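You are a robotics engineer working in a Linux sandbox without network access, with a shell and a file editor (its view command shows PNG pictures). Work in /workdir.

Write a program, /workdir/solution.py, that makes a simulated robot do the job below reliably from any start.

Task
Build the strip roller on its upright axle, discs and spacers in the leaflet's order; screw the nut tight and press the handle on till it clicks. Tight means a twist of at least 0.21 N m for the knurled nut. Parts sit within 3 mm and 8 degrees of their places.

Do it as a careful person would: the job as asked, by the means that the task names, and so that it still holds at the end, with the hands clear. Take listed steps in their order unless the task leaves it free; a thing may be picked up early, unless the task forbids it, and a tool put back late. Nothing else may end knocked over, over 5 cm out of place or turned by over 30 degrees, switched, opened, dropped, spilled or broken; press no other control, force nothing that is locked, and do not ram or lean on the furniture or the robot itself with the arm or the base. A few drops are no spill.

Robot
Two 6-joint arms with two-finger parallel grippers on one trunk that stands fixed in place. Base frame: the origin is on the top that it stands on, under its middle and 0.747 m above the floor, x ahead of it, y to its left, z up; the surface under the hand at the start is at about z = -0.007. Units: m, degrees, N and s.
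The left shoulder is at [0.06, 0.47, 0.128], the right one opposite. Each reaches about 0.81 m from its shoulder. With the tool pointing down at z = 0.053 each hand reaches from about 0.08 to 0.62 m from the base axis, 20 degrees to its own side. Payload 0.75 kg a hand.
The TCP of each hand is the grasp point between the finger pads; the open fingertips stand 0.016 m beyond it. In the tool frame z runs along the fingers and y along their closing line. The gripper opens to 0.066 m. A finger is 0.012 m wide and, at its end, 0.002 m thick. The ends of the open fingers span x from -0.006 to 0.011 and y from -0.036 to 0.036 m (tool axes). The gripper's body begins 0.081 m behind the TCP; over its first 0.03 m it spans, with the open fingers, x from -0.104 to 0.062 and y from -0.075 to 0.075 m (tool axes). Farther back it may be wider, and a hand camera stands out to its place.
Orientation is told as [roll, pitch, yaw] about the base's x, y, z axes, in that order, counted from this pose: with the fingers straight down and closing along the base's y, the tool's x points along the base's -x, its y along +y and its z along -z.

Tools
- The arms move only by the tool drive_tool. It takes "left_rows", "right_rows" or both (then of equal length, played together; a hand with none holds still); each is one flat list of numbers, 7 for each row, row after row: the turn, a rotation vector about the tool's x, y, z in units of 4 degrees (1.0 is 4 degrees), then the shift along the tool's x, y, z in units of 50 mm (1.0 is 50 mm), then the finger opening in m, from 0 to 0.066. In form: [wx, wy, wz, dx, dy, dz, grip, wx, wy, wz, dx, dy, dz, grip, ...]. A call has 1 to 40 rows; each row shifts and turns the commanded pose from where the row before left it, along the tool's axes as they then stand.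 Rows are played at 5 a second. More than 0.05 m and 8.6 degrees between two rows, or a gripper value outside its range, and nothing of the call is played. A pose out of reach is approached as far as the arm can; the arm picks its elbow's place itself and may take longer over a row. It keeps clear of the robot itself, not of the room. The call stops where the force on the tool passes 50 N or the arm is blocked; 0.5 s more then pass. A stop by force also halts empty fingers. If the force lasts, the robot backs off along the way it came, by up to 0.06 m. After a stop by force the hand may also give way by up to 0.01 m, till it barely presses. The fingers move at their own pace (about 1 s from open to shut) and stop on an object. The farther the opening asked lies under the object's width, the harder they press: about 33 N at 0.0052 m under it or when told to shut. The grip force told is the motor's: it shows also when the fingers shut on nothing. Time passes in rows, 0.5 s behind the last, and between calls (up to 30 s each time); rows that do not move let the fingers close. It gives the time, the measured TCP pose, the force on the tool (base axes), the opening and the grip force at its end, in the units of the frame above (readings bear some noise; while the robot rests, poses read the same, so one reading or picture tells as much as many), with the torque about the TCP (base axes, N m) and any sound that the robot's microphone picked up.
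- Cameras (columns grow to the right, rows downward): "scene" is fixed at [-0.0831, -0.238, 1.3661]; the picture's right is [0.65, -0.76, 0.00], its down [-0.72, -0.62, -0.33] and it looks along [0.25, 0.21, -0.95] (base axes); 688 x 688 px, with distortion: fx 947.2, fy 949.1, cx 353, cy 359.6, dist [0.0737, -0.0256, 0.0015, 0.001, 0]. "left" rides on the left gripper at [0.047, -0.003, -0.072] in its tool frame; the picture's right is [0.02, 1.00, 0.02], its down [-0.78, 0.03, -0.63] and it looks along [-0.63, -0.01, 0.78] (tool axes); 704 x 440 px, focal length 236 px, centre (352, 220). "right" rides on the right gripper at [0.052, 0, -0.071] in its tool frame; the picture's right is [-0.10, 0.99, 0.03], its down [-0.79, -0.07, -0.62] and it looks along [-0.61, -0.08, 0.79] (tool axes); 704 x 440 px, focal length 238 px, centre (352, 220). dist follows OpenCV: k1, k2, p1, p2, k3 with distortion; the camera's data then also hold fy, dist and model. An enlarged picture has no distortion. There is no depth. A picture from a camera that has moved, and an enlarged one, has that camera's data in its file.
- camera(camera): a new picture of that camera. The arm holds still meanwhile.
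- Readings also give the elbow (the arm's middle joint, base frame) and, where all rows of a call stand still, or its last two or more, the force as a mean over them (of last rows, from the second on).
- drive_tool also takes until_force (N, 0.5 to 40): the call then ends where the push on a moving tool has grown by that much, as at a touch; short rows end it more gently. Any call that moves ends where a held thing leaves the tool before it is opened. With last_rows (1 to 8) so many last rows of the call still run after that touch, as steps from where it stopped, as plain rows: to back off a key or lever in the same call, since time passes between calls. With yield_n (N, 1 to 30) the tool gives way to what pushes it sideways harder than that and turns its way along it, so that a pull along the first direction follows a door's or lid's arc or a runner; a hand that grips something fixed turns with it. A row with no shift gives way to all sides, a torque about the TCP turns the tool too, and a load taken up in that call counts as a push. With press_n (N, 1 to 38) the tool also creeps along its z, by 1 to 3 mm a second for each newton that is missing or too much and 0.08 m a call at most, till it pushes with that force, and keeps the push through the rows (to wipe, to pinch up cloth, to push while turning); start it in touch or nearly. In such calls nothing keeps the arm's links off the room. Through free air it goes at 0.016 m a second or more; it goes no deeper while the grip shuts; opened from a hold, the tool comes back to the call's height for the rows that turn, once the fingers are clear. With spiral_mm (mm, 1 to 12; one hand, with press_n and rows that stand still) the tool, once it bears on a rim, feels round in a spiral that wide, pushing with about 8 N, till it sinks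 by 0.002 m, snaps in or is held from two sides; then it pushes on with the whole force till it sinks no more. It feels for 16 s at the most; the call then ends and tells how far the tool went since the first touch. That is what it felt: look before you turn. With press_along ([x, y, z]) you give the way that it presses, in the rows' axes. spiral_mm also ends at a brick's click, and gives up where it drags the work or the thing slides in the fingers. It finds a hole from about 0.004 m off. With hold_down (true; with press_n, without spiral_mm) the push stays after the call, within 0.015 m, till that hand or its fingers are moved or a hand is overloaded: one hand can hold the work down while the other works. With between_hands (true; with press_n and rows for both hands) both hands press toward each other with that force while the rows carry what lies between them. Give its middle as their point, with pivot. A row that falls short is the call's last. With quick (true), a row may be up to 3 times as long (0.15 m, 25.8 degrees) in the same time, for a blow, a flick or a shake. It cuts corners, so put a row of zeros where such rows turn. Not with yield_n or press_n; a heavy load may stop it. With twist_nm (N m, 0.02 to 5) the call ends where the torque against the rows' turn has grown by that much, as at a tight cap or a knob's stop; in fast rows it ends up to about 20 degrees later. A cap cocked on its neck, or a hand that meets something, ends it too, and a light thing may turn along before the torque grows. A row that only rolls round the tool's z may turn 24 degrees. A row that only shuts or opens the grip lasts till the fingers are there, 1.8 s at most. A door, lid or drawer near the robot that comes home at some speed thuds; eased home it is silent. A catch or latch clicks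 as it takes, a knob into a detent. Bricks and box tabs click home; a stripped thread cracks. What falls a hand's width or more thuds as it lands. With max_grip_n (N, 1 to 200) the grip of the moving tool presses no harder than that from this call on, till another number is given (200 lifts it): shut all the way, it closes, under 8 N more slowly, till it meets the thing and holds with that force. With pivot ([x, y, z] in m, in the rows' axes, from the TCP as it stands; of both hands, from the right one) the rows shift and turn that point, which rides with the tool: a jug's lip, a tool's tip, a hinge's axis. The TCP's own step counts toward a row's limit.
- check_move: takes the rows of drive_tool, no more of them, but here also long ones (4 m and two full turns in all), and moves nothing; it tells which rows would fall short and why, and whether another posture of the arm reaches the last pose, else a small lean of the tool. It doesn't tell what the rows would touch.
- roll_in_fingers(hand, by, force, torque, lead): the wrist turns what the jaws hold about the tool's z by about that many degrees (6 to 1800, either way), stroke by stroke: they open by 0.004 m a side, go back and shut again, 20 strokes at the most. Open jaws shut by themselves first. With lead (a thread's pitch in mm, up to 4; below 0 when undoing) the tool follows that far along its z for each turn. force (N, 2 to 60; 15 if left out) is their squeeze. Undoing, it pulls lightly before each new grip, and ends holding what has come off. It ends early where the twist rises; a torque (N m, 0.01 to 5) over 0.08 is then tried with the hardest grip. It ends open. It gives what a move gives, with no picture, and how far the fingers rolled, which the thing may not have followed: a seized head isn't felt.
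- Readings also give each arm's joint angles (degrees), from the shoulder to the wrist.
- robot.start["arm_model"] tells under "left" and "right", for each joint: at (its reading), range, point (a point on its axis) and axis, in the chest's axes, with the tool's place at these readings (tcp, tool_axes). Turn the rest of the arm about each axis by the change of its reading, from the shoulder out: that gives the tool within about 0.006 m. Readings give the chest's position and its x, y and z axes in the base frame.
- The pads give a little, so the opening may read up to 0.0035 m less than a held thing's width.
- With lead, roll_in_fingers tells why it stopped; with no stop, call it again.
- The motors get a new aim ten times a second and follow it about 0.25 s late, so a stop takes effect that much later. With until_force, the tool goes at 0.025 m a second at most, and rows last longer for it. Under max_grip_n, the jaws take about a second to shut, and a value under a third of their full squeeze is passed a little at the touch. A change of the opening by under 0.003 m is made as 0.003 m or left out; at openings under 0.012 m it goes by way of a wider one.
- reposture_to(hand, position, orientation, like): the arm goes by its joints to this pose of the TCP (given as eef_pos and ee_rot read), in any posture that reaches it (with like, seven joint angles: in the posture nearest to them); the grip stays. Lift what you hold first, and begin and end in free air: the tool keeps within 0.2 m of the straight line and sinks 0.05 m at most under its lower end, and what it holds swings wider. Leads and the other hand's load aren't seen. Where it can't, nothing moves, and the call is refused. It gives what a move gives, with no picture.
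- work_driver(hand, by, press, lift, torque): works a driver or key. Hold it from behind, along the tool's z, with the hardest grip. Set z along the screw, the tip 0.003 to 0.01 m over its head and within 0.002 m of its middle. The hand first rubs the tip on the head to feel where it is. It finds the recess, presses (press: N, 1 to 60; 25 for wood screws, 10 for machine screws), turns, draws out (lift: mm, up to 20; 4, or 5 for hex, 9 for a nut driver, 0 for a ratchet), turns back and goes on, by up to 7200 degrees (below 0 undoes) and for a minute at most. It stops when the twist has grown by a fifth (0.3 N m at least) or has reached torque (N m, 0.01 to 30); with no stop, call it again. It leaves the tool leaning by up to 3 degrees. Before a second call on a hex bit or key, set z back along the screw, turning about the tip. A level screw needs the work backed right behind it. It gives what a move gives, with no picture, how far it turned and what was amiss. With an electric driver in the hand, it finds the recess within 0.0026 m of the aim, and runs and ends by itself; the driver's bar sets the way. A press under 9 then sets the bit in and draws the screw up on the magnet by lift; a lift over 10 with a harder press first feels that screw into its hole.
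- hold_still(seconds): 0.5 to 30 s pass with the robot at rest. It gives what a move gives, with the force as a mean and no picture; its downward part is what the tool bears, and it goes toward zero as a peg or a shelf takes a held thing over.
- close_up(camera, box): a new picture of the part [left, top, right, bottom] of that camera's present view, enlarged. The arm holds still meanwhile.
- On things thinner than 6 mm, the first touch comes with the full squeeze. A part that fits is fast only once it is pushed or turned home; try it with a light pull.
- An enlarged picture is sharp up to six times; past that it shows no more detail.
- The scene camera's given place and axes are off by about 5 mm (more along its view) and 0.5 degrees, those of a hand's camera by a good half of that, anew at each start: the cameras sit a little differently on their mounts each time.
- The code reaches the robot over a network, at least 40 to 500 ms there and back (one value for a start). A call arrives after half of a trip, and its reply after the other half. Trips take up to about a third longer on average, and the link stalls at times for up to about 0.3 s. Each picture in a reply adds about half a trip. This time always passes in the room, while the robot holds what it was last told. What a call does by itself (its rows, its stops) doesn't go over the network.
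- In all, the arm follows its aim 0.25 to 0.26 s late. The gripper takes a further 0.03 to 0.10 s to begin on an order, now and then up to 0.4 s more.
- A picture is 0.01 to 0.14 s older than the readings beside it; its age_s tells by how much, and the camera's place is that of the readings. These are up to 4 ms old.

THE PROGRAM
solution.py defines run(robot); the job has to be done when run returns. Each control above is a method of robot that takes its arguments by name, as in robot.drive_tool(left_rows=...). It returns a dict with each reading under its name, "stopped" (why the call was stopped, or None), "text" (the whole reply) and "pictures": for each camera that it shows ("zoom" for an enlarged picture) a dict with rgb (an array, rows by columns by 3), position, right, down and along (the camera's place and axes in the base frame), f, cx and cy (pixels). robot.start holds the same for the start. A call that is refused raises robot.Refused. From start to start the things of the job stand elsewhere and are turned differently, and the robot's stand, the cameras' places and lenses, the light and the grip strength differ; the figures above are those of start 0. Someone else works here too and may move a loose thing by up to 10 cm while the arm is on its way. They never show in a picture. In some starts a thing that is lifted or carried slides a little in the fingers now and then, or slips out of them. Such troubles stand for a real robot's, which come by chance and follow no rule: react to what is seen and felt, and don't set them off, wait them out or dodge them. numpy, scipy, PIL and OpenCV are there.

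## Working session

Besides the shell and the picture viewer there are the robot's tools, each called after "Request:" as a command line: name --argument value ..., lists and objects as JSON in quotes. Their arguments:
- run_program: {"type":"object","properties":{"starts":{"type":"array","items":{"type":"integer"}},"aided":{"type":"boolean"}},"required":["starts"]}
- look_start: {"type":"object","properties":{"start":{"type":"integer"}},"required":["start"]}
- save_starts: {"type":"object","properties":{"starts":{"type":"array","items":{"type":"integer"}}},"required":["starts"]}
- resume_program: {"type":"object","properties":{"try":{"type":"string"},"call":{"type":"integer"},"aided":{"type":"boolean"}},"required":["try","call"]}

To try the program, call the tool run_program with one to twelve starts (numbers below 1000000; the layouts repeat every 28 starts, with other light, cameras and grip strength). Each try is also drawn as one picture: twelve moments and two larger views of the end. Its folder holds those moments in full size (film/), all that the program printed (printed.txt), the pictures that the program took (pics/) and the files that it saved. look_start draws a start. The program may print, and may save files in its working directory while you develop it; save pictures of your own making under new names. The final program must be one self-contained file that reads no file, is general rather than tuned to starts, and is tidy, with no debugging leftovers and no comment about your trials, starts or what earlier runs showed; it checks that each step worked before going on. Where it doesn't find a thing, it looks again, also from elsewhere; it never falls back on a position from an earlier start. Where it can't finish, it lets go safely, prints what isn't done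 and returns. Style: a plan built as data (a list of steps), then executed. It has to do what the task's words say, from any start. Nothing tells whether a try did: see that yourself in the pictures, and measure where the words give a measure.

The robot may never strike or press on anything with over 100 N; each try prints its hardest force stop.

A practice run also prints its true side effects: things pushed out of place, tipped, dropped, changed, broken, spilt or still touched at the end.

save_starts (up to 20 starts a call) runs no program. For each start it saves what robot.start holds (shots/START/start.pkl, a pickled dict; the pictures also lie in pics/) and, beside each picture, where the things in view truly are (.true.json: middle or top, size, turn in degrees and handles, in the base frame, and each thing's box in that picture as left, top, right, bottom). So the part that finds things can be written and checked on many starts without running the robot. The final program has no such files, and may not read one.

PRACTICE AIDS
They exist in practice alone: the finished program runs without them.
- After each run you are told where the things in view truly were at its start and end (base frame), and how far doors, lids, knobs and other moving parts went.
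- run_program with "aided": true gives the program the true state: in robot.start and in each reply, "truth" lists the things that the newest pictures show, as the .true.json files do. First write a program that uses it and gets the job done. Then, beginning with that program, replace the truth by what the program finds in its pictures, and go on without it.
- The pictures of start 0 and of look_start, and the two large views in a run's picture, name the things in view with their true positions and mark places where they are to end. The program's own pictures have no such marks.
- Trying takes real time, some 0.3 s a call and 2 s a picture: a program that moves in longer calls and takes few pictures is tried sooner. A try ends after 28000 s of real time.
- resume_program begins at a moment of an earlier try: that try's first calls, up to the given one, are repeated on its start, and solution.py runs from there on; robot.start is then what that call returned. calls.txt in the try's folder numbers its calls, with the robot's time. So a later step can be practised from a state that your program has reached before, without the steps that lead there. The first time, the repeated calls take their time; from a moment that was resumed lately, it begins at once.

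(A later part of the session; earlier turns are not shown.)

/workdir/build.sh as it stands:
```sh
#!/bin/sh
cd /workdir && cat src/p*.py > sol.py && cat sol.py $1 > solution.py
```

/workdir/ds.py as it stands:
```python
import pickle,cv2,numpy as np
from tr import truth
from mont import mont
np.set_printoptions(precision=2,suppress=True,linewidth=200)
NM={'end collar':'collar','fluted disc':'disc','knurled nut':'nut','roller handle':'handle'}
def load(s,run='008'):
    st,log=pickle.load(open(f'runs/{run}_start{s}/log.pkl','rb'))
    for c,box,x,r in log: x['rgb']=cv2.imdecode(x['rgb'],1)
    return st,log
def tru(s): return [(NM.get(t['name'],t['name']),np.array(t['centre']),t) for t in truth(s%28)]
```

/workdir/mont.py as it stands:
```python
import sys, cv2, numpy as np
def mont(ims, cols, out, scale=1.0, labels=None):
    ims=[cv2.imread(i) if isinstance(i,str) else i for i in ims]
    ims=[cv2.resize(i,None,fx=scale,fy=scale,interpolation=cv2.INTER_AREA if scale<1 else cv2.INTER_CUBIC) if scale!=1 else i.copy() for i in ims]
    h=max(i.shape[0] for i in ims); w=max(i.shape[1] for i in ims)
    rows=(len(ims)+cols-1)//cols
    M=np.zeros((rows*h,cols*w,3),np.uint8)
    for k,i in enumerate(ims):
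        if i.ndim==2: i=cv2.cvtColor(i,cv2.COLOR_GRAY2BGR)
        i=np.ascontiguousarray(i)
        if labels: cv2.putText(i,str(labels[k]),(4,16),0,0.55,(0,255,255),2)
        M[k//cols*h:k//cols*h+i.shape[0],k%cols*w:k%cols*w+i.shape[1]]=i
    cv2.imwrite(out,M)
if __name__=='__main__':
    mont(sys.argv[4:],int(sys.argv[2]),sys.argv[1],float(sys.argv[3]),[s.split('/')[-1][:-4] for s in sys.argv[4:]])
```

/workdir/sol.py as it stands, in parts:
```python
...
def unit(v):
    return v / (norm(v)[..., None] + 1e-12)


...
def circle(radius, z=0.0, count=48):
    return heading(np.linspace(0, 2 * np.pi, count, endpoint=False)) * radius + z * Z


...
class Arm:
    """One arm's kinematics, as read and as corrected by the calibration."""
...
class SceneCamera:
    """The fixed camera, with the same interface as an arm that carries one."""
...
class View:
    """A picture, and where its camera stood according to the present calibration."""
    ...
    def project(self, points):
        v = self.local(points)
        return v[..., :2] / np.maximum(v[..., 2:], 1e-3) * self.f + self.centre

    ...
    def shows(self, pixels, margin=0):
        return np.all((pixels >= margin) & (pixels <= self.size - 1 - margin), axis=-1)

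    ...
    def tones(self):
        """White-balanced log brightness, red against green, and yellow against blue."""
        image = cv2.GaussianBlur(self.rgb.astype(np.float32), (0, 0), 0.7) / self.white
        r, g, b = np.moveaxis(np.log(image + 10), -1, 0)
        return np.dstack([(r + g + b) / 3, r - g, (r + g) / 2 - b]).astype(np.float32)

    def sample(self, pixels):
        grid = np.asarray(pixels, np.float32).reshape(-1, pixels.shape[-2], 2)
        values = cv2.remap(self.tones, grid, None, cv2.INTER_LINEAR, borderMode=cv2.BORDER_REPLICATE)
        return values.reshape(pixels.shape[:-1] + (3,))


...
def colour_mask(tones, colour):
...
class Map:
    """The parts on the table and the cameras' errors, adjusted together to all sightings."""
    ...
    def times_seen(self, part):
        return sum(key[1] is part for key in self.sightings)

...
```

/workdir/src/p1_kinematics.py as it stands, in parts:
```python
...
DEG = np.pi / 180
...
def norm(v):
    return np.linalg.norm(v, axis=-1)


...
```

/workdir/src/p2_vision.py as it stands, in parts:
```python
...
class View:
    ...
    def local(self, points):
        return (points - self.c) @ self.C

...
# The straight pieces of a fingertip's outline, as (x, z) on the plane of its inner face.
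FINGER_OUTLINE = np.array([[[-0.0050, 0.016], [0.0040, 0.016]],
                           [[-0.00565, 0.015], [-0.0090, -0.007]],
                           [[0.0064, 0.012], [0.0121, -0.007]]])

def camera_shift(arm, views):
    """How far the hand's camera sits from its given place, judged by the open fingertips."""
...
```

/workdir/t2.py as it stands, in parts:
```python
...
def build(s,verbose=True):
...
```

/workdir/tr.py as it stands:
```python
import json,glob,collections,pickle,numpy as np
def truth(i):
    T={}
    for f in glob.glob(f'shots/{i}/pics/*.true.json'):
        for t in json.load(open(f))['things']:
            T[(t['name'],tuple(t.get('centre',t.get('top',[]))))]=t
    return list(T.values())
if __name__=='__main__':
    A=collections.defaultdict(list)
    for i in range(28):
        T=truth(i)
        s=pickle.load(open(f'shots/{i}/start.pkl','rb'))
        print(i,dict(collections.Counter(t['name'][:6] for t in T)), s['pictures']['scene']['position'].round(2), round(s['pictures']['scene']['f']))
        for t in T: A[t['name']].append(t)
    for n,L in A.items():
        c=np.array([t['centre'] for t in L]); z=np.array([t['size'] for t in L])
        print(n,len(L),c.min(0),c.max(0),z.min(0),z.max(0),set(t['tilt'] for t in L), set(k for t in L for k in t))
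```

```bash
cd /workdir && cat runs/008_start29/solution.py | tail -60; python3 - <<'E'
from ds import *
st,log=load(29)
ims=[x['rgb'][:,:,::-1] for m,b,x,r in log if m!='scene' and not b]
print(len(ims))
mont(ims,3,'v/a.png',0.75,list(range(len(ims))))
E
```

```text
    out=[]
    for i in range(n):
        R=R0@rot(w*i/n)
        out+=[*np.degrees(w/n)/4,*(R.T@(p1-p0)/n/0.05),g]
    return [float(x) for x in out]
J=[0,1,3,4,5,6]
class Kin:
    def __init__(s,m):
        s.at=np.radians(m['at'])[J]; s.P=np.array(m['point'])[J]+[0,0,0.1281]; s.A=np.array(m['axis'])[J]; s.A/=np.linalg.norm(s.A,axis=1)[:,None]
        s.tcp=np.array(m['tcp'])+[0,0,0.1281]; s.R=rot(rv(np.array(m['tool_axes']).T))
    def fk(s,q,full=False):
        R=np.eye(3);t=np.zeros(3);P=[];A=[]
        for p,a,d in zip(s.P,s.A,q-s.at):
            P.append(R@p+t);A.append(R@a)
            Q=rot(a*d); t=t+R@(p-Q@p); R=R@Q
        if full: return R@s.tcp+t,R@s.R,np.array(P),np.array(A)
        return R@s.tcp+t,R@s.R
    def ik(s,p,R,q):
        q=q.copy()
        for i in range(30):
            a,B,P,A=s.fk(q,1); e=np.r_[p-a,rv(R@B.T)]
            q+=np.linalg.lstsq(np.c_[np.cross(A,a-P),A].T,e,rcond=1e-5)[0]
            if np.abs(e).max()<1e-7:break
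        return q
    def grav(s,q):
        a,B,P,A=s.fk(q,1)
        M=[(1,(P[1]+2*P[2])/3,.8),(2,(P[2]+P[3])/2,.32),(3,(P[3]+P[4])/2,.41),(4,P[4]+.04*B[:,2],.12),(5,P[4]+.1*B[:,2]-.01*B[:,0],.7)]
        return np.array([sum(A[j]@np.cross(c-P[j],[0,0,-9.8*m]) for k,c,m in M if k>=j) for j in range(6)])
def run(robot):
    r=robot.start; log=[]
    H=('left','right'); S={'left':1,'right':-1}
    K={h:Kin(r['arm_model'][h]) for h in H}
    Q={h:K[h].ik(pose(r,h)[0]+[0,0,.006],DOWN,K[h].at) for h in H}
    def go(h,az,rad,z,yaw,lean,side=0):
        s=S[h]; a=np.radians(-s*az)
        p=np.array([0.06+rad*np.cos(a),s*0.47+rad*np.sin(a),z])
        R=rot([0,0,a])@rot([s*np.radians(side),0,0])@rot([0,-np.radians(lean),0])@rot([0,0,np.radians(s*yaw)])@DOWN
        q=K[h].ik(p,R,Q[h]); n=int(np.abs(q-Q[h]).sum()/0.1)+1
        rows=[]
        for i in range(n): rows+=rows_between(*K[h].fk(Q[h]+(q-Q[h])*i/n),*K[h].fk(Q[h]+(q-Q[h])*(i+1)/n),0.066,0.049,8.5)
        rows+=[0,0,0,0,0,0,0.066]
        Q[h]=q
        for i in range(0,len(rows),280): r=robot.drive_tool(**{h+'_rows':rows[i:i+280]})
        return r
    def shot(c,box,r):
        x=robot.close_up(camera=c,box=box)['pictures']['zoom'] if box else robot.camera(camera=c)['pictures'][c]
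        import cv2
        x['rgb']=cv2.imencode('.png',x['rgb'])[1]; log.append((c,box,x,r))
    for h in H: r=go(h,0,0.25,0.32,0,0)
    shot('scene',None,r)
    for i in range(3):
        for j in range(3): shot('scene',[i*214,j*214,i*214+260,j*214+260],r)
    for h in H:
        for k,P in enumerate([(5,0.28,0.30,-10,-15,0),(25,0.33,0.30,-50,-5,-25),(45,0.36,0.30,0,-10,0),(75,0.36,0.30,10,-20,0),(75,0.33,0.31,70,0,25),(50,0.25,0.30,0,20,0)]):
            r=go(h,*P)
            for box in (None,[176,0,528,220]): shot(h,box,r)
            if k==3: shot(h,[232,90,472,240],r)
        r=go(h,0,0.25,0.32,0,0)
    st={k:v for k,v in robot.start.items()}
    pickle.dump((st,log),open('log.pkl','wb'))
12
```

View /workdir/v/a.png

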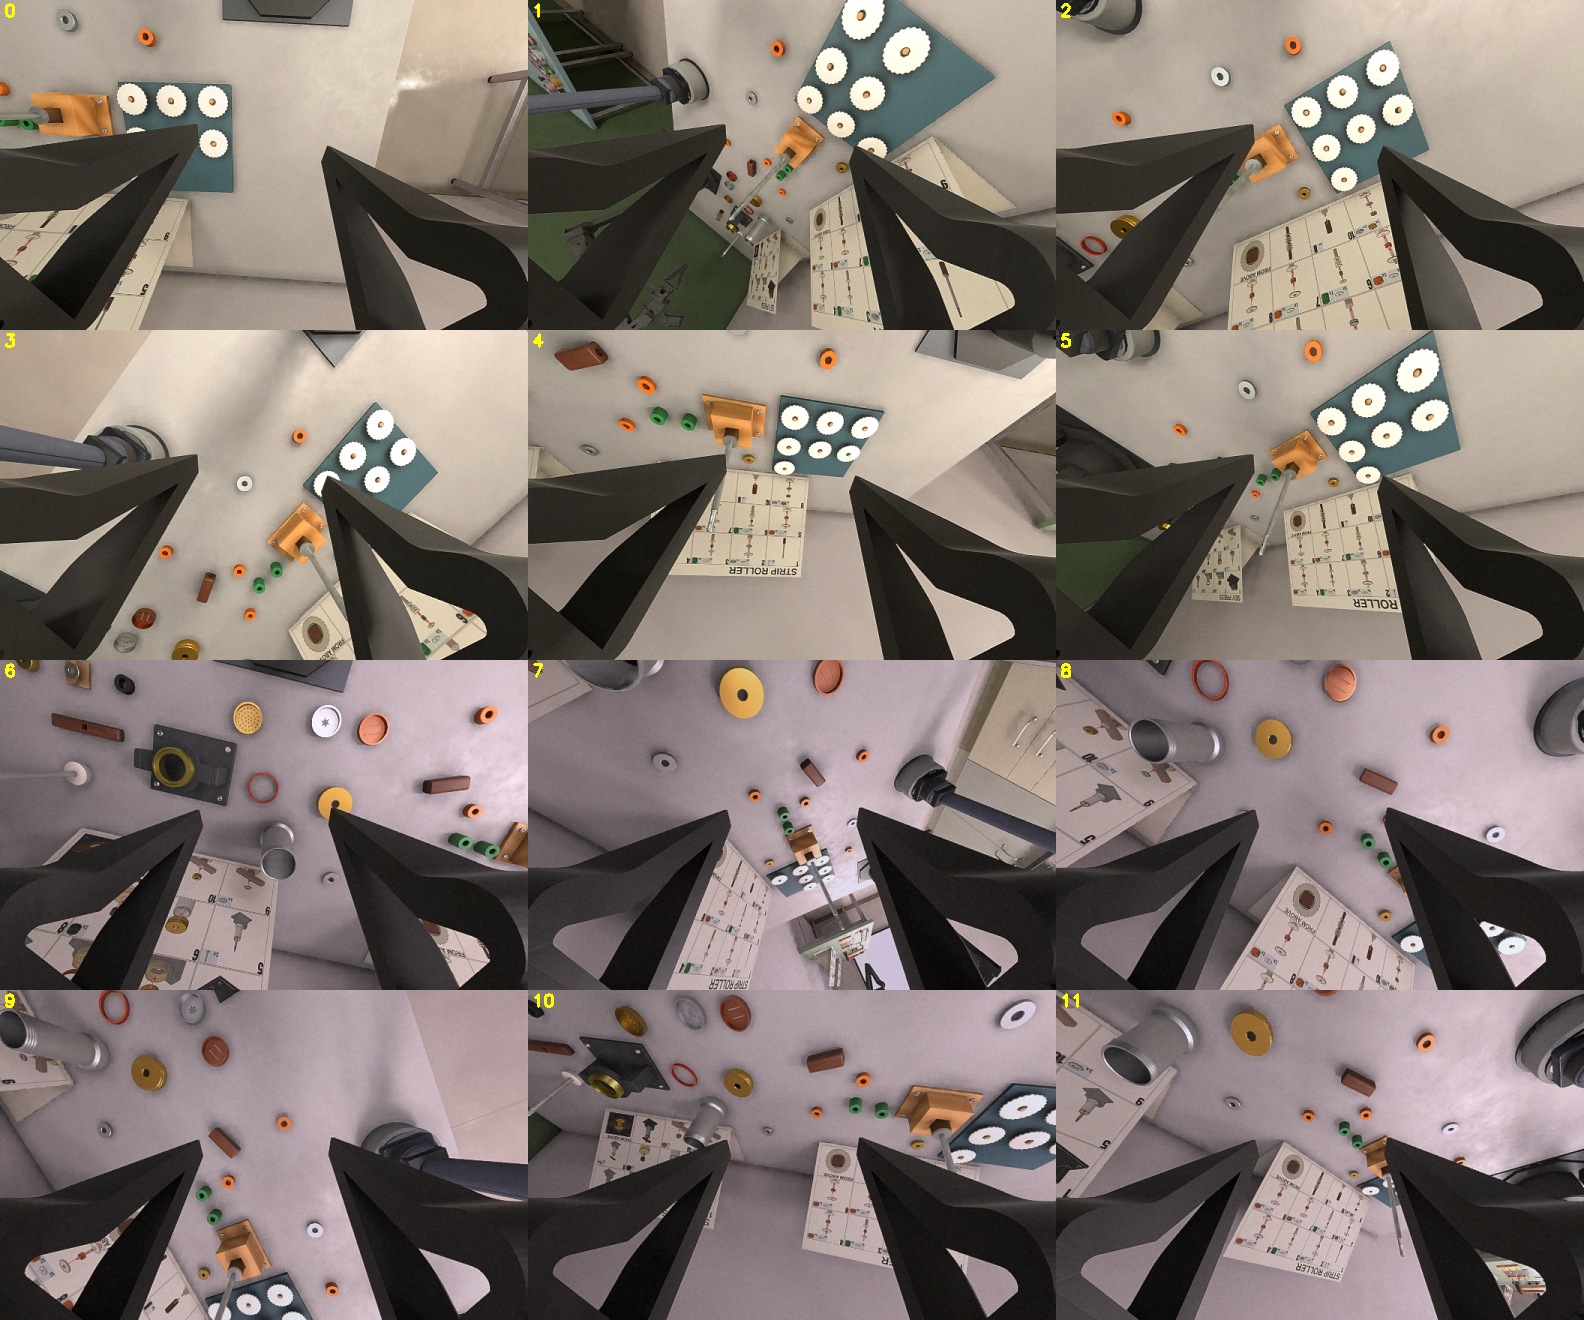

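```bash
cd /workdir && python3 - <<'E'
from ds import *
ims=[]
for s in (29,30,33,36,40,41):
    st,log=load(s)
    z=[x['rgb'][:,:,::-1] for m,b,x,r in log if m!='scene' and b and b[0]==232]
    ims+=z
mont(ims,3,'v/a.png',0.8,list(range(len(ims))))
E
ls runs/00[3-7]*/pics | head -100
```

```text
runs/003_start2/pics:
000_left.json
000_left.png
000_right.json
000_right.png
000_scene.json
000_scene.png

runs/004_start2/pics:
000_left.json
000_left.png
000_right.json
000_right.png
000_scene.json
000_scene.png
001_zoom.json
001_zoom.png
002_zoom.json
002_zoom.png
003_zoom.json
003_zoom.png
004_zoom.json
004_zoom.png
005_zoom.json
005_zoom.png
006_zoom.json
006_zoom.png
007_zoom.json
007_zoom.png
008_zoom.json
008_zoom.png
009_zoom.json
009_zoom.png
010_zoom.json
010_zoom.png

runs/005_start0/pics:
000_left.json
000_left.png
000_right.json
000_right.png
000_scene.json
000_scene.png
003_left.json
003_left.png

runs/006_start0/pics:
000_left.json
000_left.png
000_right.json
000_right.png
000_scene.json
000_scene.png
003_left.json
003_left.png
006_left.json
006_left.png
008_left.json
008_left.png
010_left.json
010_left.png
013_left.json
013_left.png
015_left.json
015_left.png
018_left.json
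018_left.png
020_left.json
020_left.png
022_left.json
022_left.png
025_left.json
025_left.png
027_left.json
027_left.png
030_left.json
030_left.png
032_left.json
032_left.png
034_left.json
034_left.png
037_left.json
037_left.png
039_left.json
039_left.png
041_left.json
041_left.png
044_left.json
044_left.png
046_left.json
046_left.png
048_left.json
048_left.png
051_left.json
051_left.png
053_left.json
053_left.png
055_left.json
055_left.png
058_left.json
```

View /workdir/v/a.png

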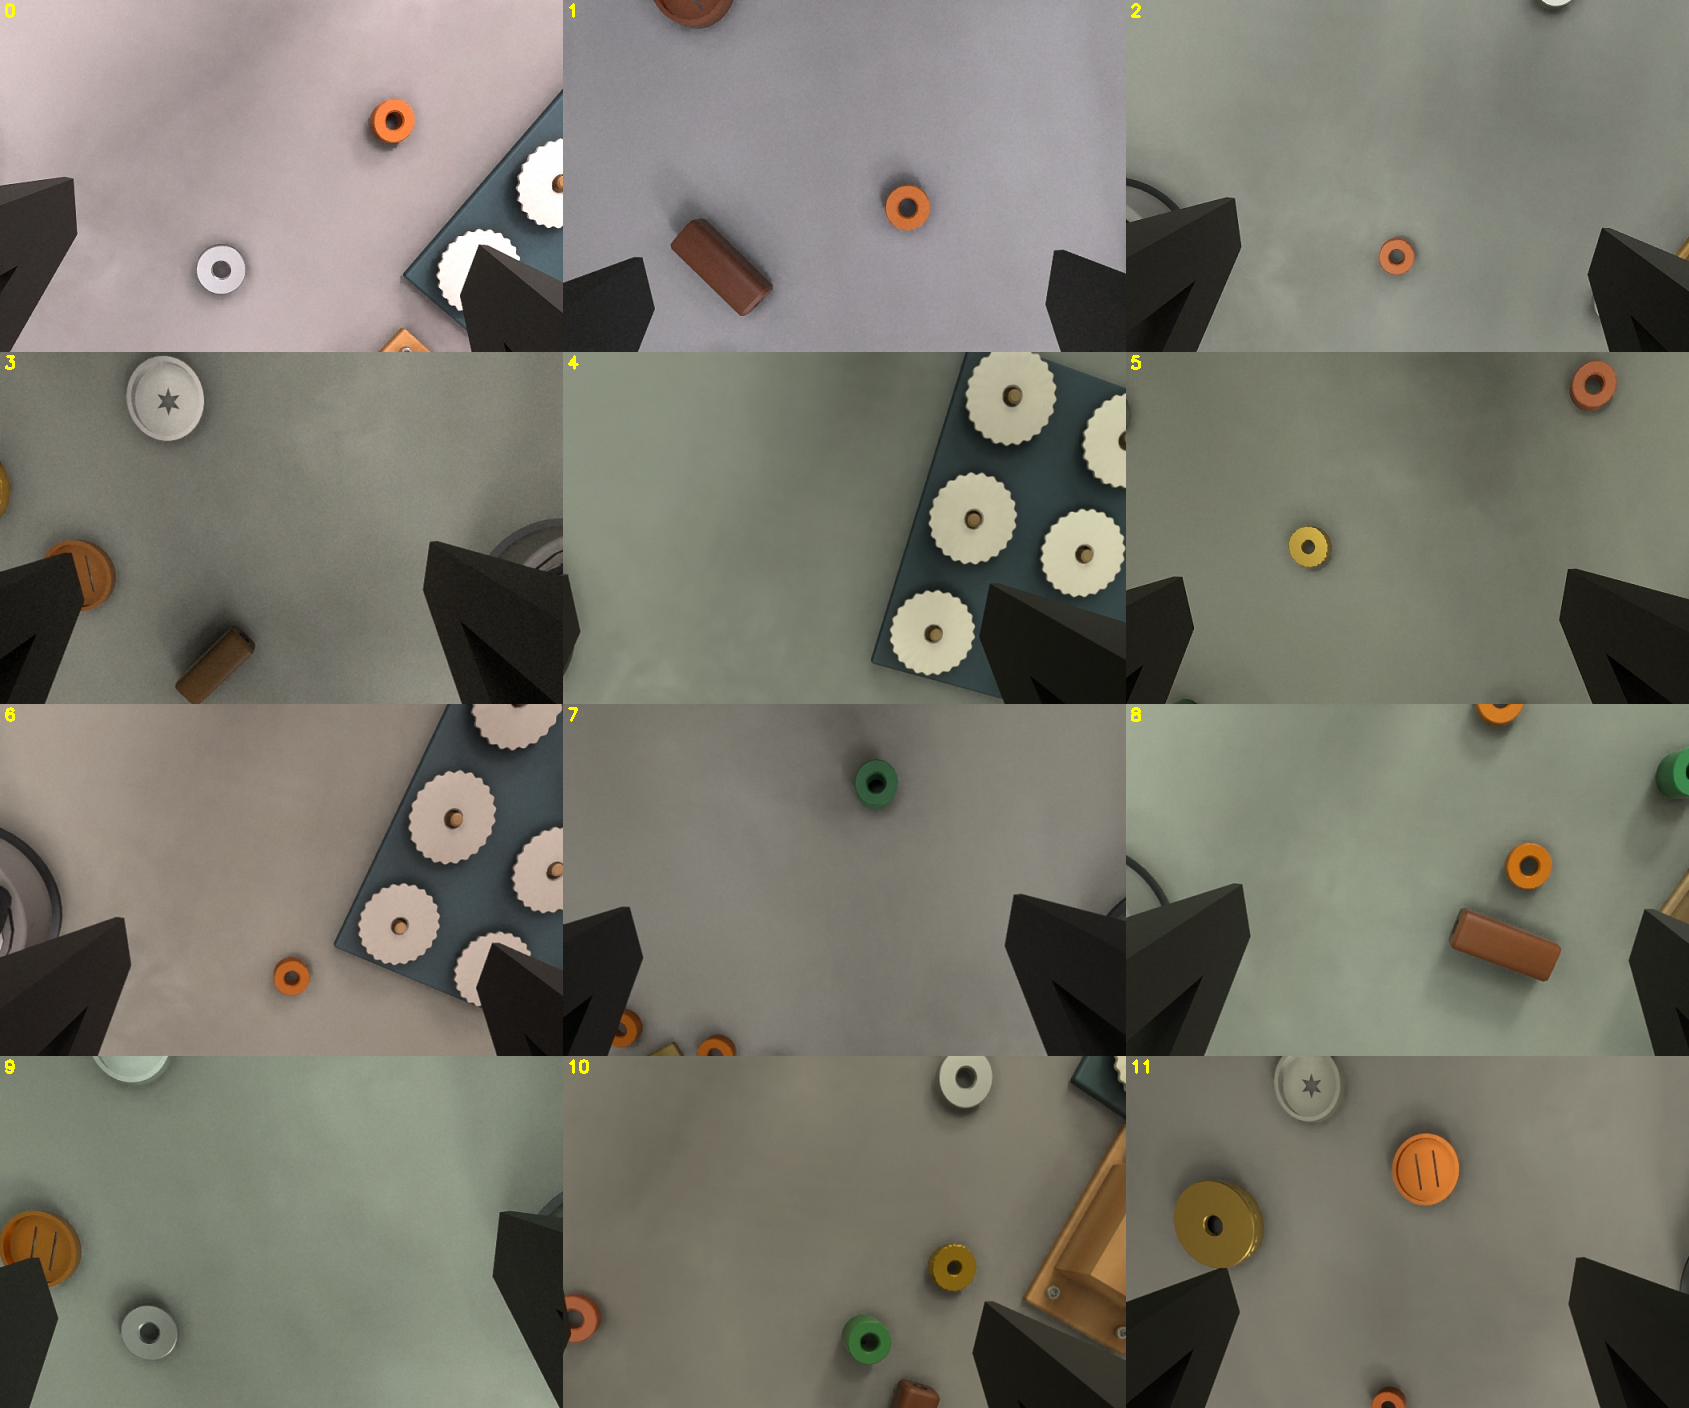

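```bash
cd /workdir && python3 - <<'E'
import re
s=open('src/p2_vision.py').read()
s=s.replace('''FINGER_OUTLINE = np.array([[[-0.0050, 0.016], [0.0040, 0.016]],
                           [[-0.00565, 0.015], [-0.0090, -0.007]],
                           [[0.0064, 0.012], [0.0121, -0.007]]])''','''FINGER_OUTLINE = np.array([[[-0.0015, 0.016], [0.0075, 0.016]],
                           [[-0.00215, 0.015], [-0.0055, -0.007]],
                           [[0.0099, 0.012], [0.0156, -0.007]]])''')
open('src/p2_vision.py','w').write(s)
s=open('t2.py').read()
s=s.replace("    M=Map(","""    for h in ('left','right'):
        sh,sup=camera_shift(C[h],[v for v in V[h] if v.f<300]); C[h].prior[12:]=C[h].errors[12:]=sh; C[h].spread[12:]=0.0005
    M=Map(""")
open('t2.py','w').write(s)
E
./build.sh; cat > t4.py <<'E'
from t2 import *
import os
os.makedirs('cache',exist_ok=True)
for s in map(int,sys.argv[1:]):
    st,C,V,M=build(s)
    pickle.dump(({n:(c.errors,c.white) for n,c in C.items()},M.table,M.scale,[(p.kind,p.p,p.on_peg,M.times_seen(p)) for p in M.parts]),open(f'cache/{s}.pkl','wb'))
E
export OMP_NUM_THREADS=1 OPENBLAS_NUM_THREADS=1
(python3 t4.py 29 30 33 36 40 > /tmp/a.txt &  python3 t4.py 41 45 28 32 55 > /tmp/b.txt; wait); cat /tmp/a.txt /tmp/b.txt | cut -c1-230
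```

```text
29 [9, 34, 40, 116, 155, 155, 193] 14.1s scale 0.978 table -0.0037 0.055 -0.005 miss [0.59 1.38 4.77] [-0.93 -0.2   0.71]
   matched 16 of 16 rms [0.4  0.35 0.17] size 1.0002 seen [18, 12, 13, 11, 10, 10, 13, 11, 13, 11, 7, 10, 15, 9, 11, 9] extra [('disc', [0.39, 0.23, -0.0], 1), ('disc', [0.3, 0.23, -0.0], 1), ('disc', [0.47, 0.23, -0.0], 3), ('dis
    [ 0.27 -0.38  0.3  -0.44  1.19 -8.77] [ 2.19 -0.01 -0.56] [ 0.12  0.08 -0.05] [ 3.44  1.09 -0.89]
    [ 0.42  0.48 -0.12 -0.76 -0.44 -0.01] [-0.45 -0.37  2.22] [ 0.03 -0.12 -0.  ] [ 4.12  1.03 -2.98]
30 [12, 89, 91, 130, 143, 147, 186] 15.9s scale 0.924 table 0.0007 0.052 0.0 miss [0.64 2.03 5.91] [-1.21 -0.24  0.92]
   matched 16 of 16 rms [0.25 0.25 0.22] size 1.0001 seen [10, 12, 10, 12, 4, 9, 11, 10, 8, 11, 7, 8, 18, 11, 9, 11] extra [('disc', [0.18, -0.22, 0.0], 11), ('collar', [0.47, 0.2, 0.0], 2), ('collar', [0.44, 0.16, 0.0], 1), ('dis
    [ 0.47 -0.4  -0.07 -1.23  0.69  4.1 ] [ 1.75  1.24 -1.04] [-0.07  0.21  0.02] [5.54 1.37 0.59]
    [-0.54  0.3  -0.46  1.63 -1.44 -1.69] [-4.3  -1.26  0.15] [ 0.17  0.01 -0.01] [ 1.03  0.7  -4.8 ]
33 [13, 85, 95, 107, 144, 150, 202] 15.3s scale 0.985 table -0.0051 0.055 -0.006 miss [0.84 3.83 8.53] [-1.12 -0.27  0.79]
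   matched 15 of 16 rms [0.33 0.67 0.14] size 1.0027 seen [11, 15, 11, 16, 14, 18, 11, 6, 17, 7, 14, 10, 11, 7, 13] extra [('narrow spacer', [0.06, -0.2, 0.0], 11), ('disc', [0.26, -0.53, -0.0], 1), ('disc', [0.25, 0.16, -0.0], 1)
    [ 0.98 -0.1  -0.66 -4.2  -0.39 -1.91] [-1.01  3.09 -0.25] [ 0.26 -0.14 -0.01] [-2.42 -1.53  2.51]
    [ 2.27  0.74 -0.24 -6.99  1.81 -2.42] [7.16 0.84 1.46] [ 0.49  0.05 -0.01] [-0.14 -0.95 -3.22]
36 [15, 64, 76, 117, 141, 148, 196] 15.7s scale 1.017 table -0.0054 0.057 -0.005 miss [ 0.65  1.55 14.97] [-1.2  -0.15  0.83]
   matched 16 of 16 rms [0.32 0.42 0.15] size 1.0014 seen [13, 15, 14, 15, 8, 12, 3, 15, 8, 16, 11, 14, 16, 15, 3, 1] extra [('collar', [0.42, -0.01, -0.0], 1), ('collar', [0.25, -0.48, -0.0], 1), ('disc', [0.35, 0.15, -0.0], 2), 
    [-1.   -0.18 -0.32  1.94 -2.92  3.13] [-4.75 -0.64 -2.22] [0.45 0.03 0.02] [-1.51 -1.92  7.72]
    [-0.28  0.5  -0.71 -0.57  1.8  -0.25] [ 3.17  0.27 -0.81] [ 0.15 -0.05 -0.  ] [-2.22  1.43  1.3 ]
40 [13, 83, 97, 110, 119, 127, 153] 13.1s scale 1.003 table 0.0018 0.057 0.0 miss [0.65 1.5  2.46] [-1.02 -0.23  0.72]
   matched 16 of 16 rms [0.28 0.45 0.18] size 1.0000 seen [2, 7, 16, 4, 11, 4, 16, 10, 13, 8, 9, 2, 13, 9, 14, 11] extra [('collar', [0.66, 0.01, 0.01], 1), ('nut', [0.32, 0.03, 0.01], 2), ('disc', [0.39, 0.42, 0.0], 1)]
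    [ 0.37 -0.41  0.25 -0.27  1.25  1.4 ] [3.2  0.21 0.18] [0.2  0.28 0.01] [ 0.62  1.83 -0.28]
    [-0.18  0.07 -0.26  2.11 -2.66 -0.45] [-6.88 -2.88  1.58] [-0.1   0.25 -0.  ] [-2.61  2.05  0.47]
41 [15, 98, 103, 124, 142, 145, 178] 15.3s scale 0.989 table -0.0012 0.056 -0.002 miss [0.55 1.62 4.61] [-1.11 -0.32  1.31]
   matched 16 of 16 rms [0.33 0.42 0.13] size 1.0018 seen [12, 11, 16, 10, 9, 7, 15, 7, 11, 10, 7, 9, 9, 12, 4, 13] extra [('disc', [0.48, 0.36, 0.0], 2), ('disc', [0.32, 0.37, 0.0], 1), ('disc', [0.28, -0.33, 0.0], 7), ('disc', [
    [-0.64  0.07 -0.1   1.27  0.13  1.98] [ 4.28 -0.63  1.19] [-0.3   0.06  0.01] [2.69 0.16 0.18]
    [ 1.   -0.1   0.01 -3.87 -1.58 -2.81] [-4.98  0.75 -0.22] [ 0.06 -0.05 -0.02] [ 2.61  0.3  -2.85]
45 [17, 85, 92, 118, 138, 138, 188] 15.5s scale 0.999 table -0.0021 0.057 -0.003 miss [0.65 1.62 5.58] [-1.2  -0.35  1.16]
   matched 16 of 16 rms [0.28 0.29 0.15] size 1.0003 seen [17, 8, 10, 7, 5, 6, 15, 12, 14, 11, 10, 8, 7, 11, 16, 16] extra [('collar', [0.38, 0.16, 0.0], 1), ('nut', [0.5, 0.34, 0.0], 1), ('nut', [0.24, 0.15, 0.0], 2), ('disc', [0
    [ 0.07  0.06 -0.39 -0.57 -0.65  3.62] [-1.77  0.84 -0.1 ] [0.14 0.08 0.02] [ 2.96 -0.62 -0.35]
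    [-0.11  0.15  0.15  0.18  0.07  1.15] [ 1.56 -1.83  2.36] [0.01 0.29 0.01] [ 2.75  0.94 -6.06]
28 [14, 76, 80, 102, 131, 138, 193] 15.4s scale 1.000 table -0.0090 0.057 -0.007 miss [0.8  1.88 5.68] [-0.77 -0.24  0.84]
   matched 16 of 16 rms [0.29 0.73 0.17] size 1.0025 seen [8, 15, 6, 13, 7, 10, 7, 12, 12, 13, 15, 15, 10, 11, 8, 15] extra [('collar', [0.2, -0.43, -0.01], 3), ('disc', [0.36, 0.3, -0.01], 4), ('disc', [0.27, 0.33, -0.01], 3), ('
    [ 0.69  0.28 -0.02 -1.66  2.39  1.01] [ 3.17  4.35 -1.1 ] [-0.09 -0.02  0.01] [1.77 1.33 0.11]
    [ 2.69  0.66  0.49 -7.5  -0.63  1.17] [-0.75  4.5   1.23] [-0.22  0.04  0.01] [ 0.19  3.88 -2.85]
32 [5, 18, 26, 106, 146, 153, 207] 13.8s scale 0.930 table -0.0067 0.052 -0.006 miss [0.52 1.34 5.35] [-1.25 -0.22  1.09]
   matched 16 of 16 rms [0.36 0.37 0.23] size 0.9990 seen [8, 14, 14, 11, 17, 7, 20, 21, 10, 15, 4, 10, 14, 16, 5, 4] extra [('disc', [0.18, -0.32, -0.0], 1), ('disc', [-0.04, -0.05, -0.0], 1), ('disc', [0.29, 0.25, -0.0], 6), ('d
    [ 0.78  0.05  0.12 -2.4  -1.04 -1.18] [-2.99  0.63 -0.17] [-0.07 -0.21 -0.01] [-1.44  2.89  1.79]
    [ 0.09  0.07 -0.28 -0.12  0.72 -3.49] [ 0.82 -0.97 -0.84] [ 0.01  0.32 -0.02] [-3.33  0.92  3.62]
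55 [8, 16, 16, 54, 107, 118, 156] 12.8s scale 1.018 table -0.0070 0.057 -0.007 miss [ 0.74  2.34 12.73] [-1.12 -0.2   0.89]
   matched 16 of 16 rms [0.35 0.56 0.23] size 1.0011 seen [11, 6, 8, 5, 11, 3, 18, 10, 7, 8, 14, 7, 11, 10, 8, 9] extra [('disc', [0.23, 0.17, -0.0], 1), ('disc', [0.4, 0.15, -0.0], 4), ('disc', [0.32, 0.25, -0.0], 1), ('disc', [0
    [ 0.49 -0.3   0.26 -2.42 -0.04  1.85] [ 0.58  2.37 -0.84] [-0.1  -0.08  0.01] [1.44 2.71 0.5 ]
    [-0.02  0.18  0.14 -0.27 -0.29 -1.89] [-0.67 -1.68  0.27] [ 0.23  0.27 -0.01] [-3.1  -0.44  0.78]
```

```bash
cd /workdir && cat > cs.py <<'E'
from sol import *
from ds import *
import time,sys
def cached(s):
    st,log=load(s)
    C={'scene':SceneCamera(st),'left':Arm('left',st),'right':Arm('right',st)}
    e,table,scale,parts=pickle.load(open(f'cache/{s}.pkl','rb'))
    for n in C: C[n].errors,C[n].white=e[n]
    V={n:[View(c,x) for m,box,x,r in log if m==n and (box or n!='scene')] for n,c in C.items()}
    return st,C,V,table,scale,parts
def aimed(v,p,w,h,res=0.0005,draw=()):
    """virtual picture looking at p, w x h metres"""
    d=unit(p-v.c); r=unit(np.cross(d,Z)); u=np.cross(r,d)
    a,b=np.meshgrid(np.arange(-w/2,w/2,res),np.arange(h/2,-h/2,-res))
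    px=v.project(p+a[...,None]*r+b[...,None]*u).astype(np.float32)
    im=np.ascontiguousarray(cv2.remap(v.rgb,px,None,cv2.INTER_CUBIC)[:,:,::-1])
    for P in draw:
        q=v.c+(P-v.c)*((p-v.c)@d/((P-v.c)@d))[:,None]-p
        for x,y in zip((q@r+w/2)/res,(h/2-q@u)/res): cv2.circle(im,(int(x*16),int(y*16)),10,(0,0,255),-1,cv2.LINE_AA,4)
    return im
E
cat > t5.py <<'E'
from cs import *
ims=[]
for s in (29,30,33,36,40,41,45,28,32,55):
    st,C,V,table,scale,parts=cached(s)
    G=np.dstack(np.meshgrid(np.arange(0.7,0,-0.002),np.arange(0.5,-0.3,-0.002),table+0.008,indexing='ij'))
    num=0;den=0.5
    for v in sum(V.values(),[]):
        px=v.project(G); t=v.sample(px); ok=v.shows(px)&(t[...,0]>np.percentile(v.tones[...,0],80)-0.9)
        num=num+ok*colour_mask(t,'orange'); den=den+ok
    ims.append((255*num/den).astype(np.uint8))
mont(ims,4,'v/a.png',1)
E
python3 t5.py
```

```text
(no output)
```

View /workdir/v/a.png

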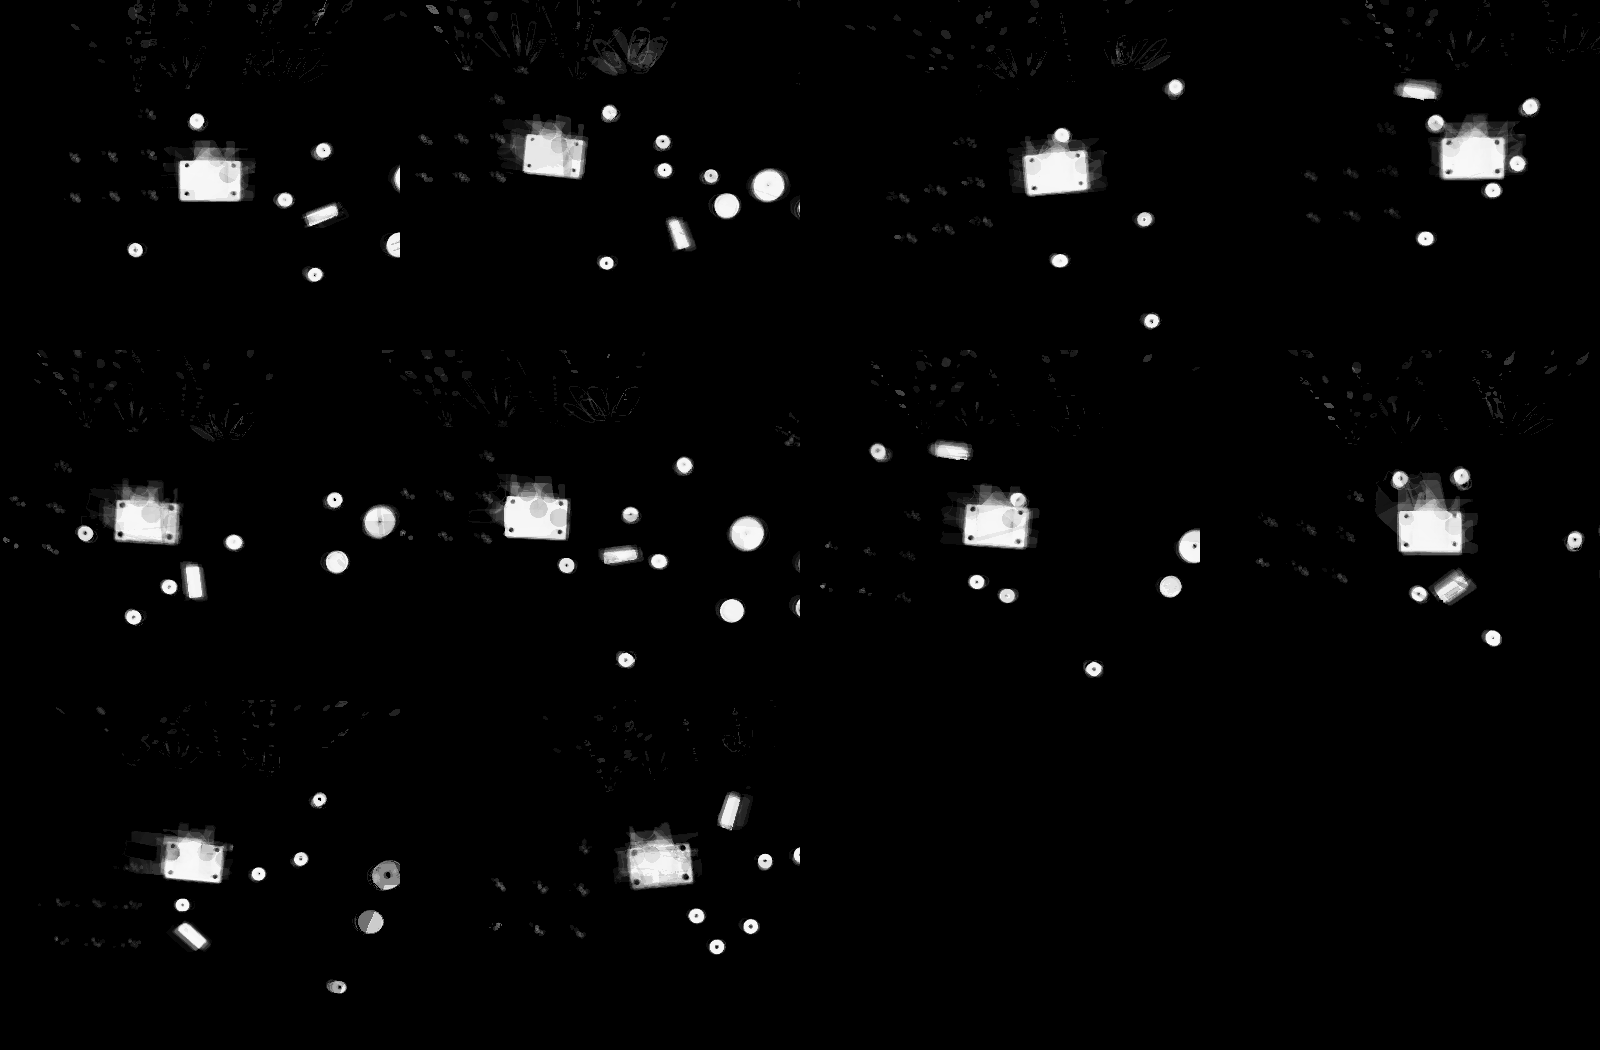

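```bash
cd /workdir && cat >> cs.py <<'E'
def stand0(V,table):
    G=np.dstack(np.meshgrid(np.arange(0,0.7,0.002),np.arange(-0.3,0.5,0.002),table+0.008,indexing='ij'))
    num=0;den=0.5
    for v in sum(V.values(),[]):
        px=v.project(G); t=v.sample(px); ok=v.shows(px)&(t[...,0]>np.percentile(v.tones[...,0],80)-0.9)
        num=num+ok*colour_mask(t,'orange'); den=den+ok
    W=(num/den).astype(np.float32)**2
    i,j=np.mgrid[-45:46,-45:46]*0.002; best=[]
    for a in np.arange(-20,20,1)*DEG:
        d=np.maximum(abs(i*np.cos(a)+j*np.sin(a))-0.04,abs(j*np.cos(a)-i*np.sin(a))-0.062)
        k=np.clip(-d/0.002,-1,1)*(abs(d)<0.008)
        S=cv2.filter2D(W,-1,k/abs(k).sum()*2); m=np.unravel_index(S.argmax(),S.shape); best.append((S[m],a,G[m]))
    return max(best,key=lambda b:b[0])
E
cat > t5.py <<'E'
from cs import *
ims=[];L=[]
for s in (29,30,33,36,40,41,45,28,32,55):
    st,C,V,table,scale,parts=cached(s)
    sc,a,p=stand0(V,table); p[2]=table; print(s,round(sc,2),round(a/DEG),p*1000,scale,norm(p[:2]-[0.06,0.47]),norm(p[:2]-[0.06,-0.47]))
    if s in (29,30):
      for v in sum(V.values(),[]):
        if v.shows(v.project(p+0.03*Z)) and v.shows(v.project(p+0.25*Z)) and len(ims)<(10 if s==29 else 20):
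            ims.append(aimed(v,p+0.15*Z,0.12,0.34,0.0007,[p+np.arange(0,0.31,0.05)[:,None]*Z])); L.append(s)
mont(ims,10,'v/a.png',1,L)
E
python3 t5.py
```

```text
29 0.65 0 [340.    80.    -3.73] 0.9780165937303869 0.48010415536631185 0.6171709649683792
30 0.43 -6 [390.   190.     0.67] 0.9235293307825725 0.4327817001676477 0.7379024325749309
33 0.61 6 [356.   -12.    -5.05] 0.9852982899570255 0.5656323894544935 0.5453255908170827
36 0.57 0 [386.   -46.    -5.37] 1.0171564514082183 0.61035399564515 0.5348382933186443
40 0.44 -3 [358.   208.     1.83] 1.0030525701826727 0.39679717740931547 0.7405997569537817
41 0.6 -3 [366.  230.   -1.2] 0.9886097993793064 0.3888907301543709 0.7639607319751458
45 0.53 -4 [350.   110.    -2.09] 0.998695837124449 0.4622769732530485 0.6484597134749392
28 0.57 0 [338.  40.  -9.] 1.0000558999571931 0.5120390610099973 0.5808476564470242
32 0.45 -6 [380.   118.    -6.72] 0.929780390364597 0.4757141999141919 0.6694355831594256
55 0.36 4 [372.   -20.    -7.02] 1.0183686620081185 0.5808993028055721 0.5475801311223776
```

View /workdir/v/a.png

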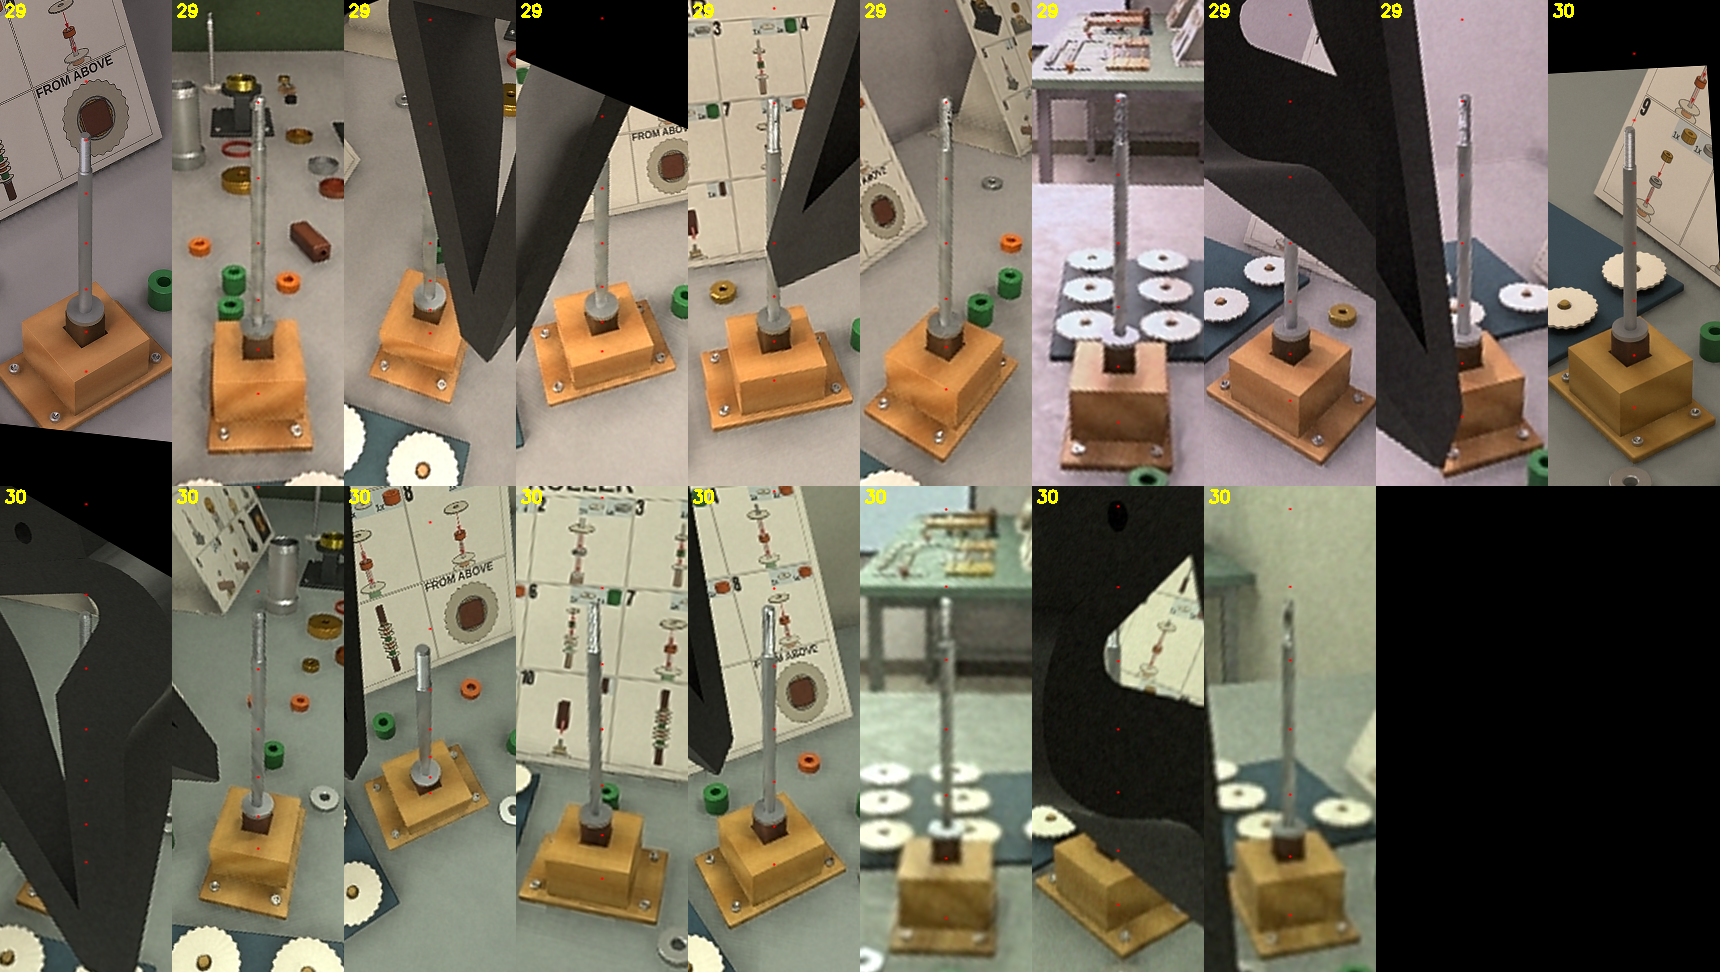

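```bash
cd /workdir && cat > t6.py <<'E'
from cs import *
ims=[];L=[];B=[]
def bare(v):
    t=cv2.GaussianBlur(v.tones,(0,0),0.8*max(1,v.f/400)**0.5 if v.carrier.name!='scene' else 1.0)
    g=np.hypot(*np.gradient(t[...,0]))
    plain=colour_mask(t,'plain')
    lit=t[...,0]>np.percentile(t[...,0],75)-0.8
    return plain&lit&(g<0.012)
G=np.stack(np.meshgrid(np.arange(-0.1,0.8,0.01),np.arange(-0.7,0.7,0.01),np.arange(0.04,0.33,0.01),indexing='ij'),-1).astype(np.float32)
for s in (29,30,33,36,40,41):
    st,C,V,table,scale,parts=cached(s); t0=time.time()
    free=np.zeros(G.shape[:3]); seen=free.copy()
    for v in sum(V.values(),[]):
        b=bare(v); 
        if s==29 and v.f<300 or s==30 and v.f>1000: B.append((v.rgb[:,:,::-1]*(0.4+0.6*b[...,None])).astype(np.uint8)[:440])
        D=cv2.distanceTransform(b.astype(np.uint8),cv2.DIST_L2,3)
        loc=v.local(G); px=v.project(G); ok=v.shows(px); u=px[ok].round().astype(int)
        seen[ok]+=1; free[ok]+=D[u[:,1],u[:,0]]*loc[ok][:,2]/v.f>0.008
    occ=free<np.maximum(1,0.1*seen)
    H=(np.cumprod(occ,axis=2).sum(2)*8).astype(np.uint8); A=(occ*np.arange(1,30)).max(2)*8
    ims.append(np.dstack([A.astype(np.uint8),H,H])[::-1,::-1]); L.append(s); print(time.time()-t0)
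mont(ims,3,'v/a.png',4,L); mont(B[:12],4,'v/b.png',0.6)
E
python3 t6.py
```

```text
Traceback (most recent call last):
  File "/workdir/t6.py", line 20, in <module>
    H=(np.cumprod(occ,axis=2).sum(2)*8).astype(np.uint8); A=(occ*np.arange(1,30)).max(2)*8
                                                             ~~~^~~~~~~~~~~~~~~~
ValueError: operands could not be broadcast together with shapes (90,140,30) (29,) 
```

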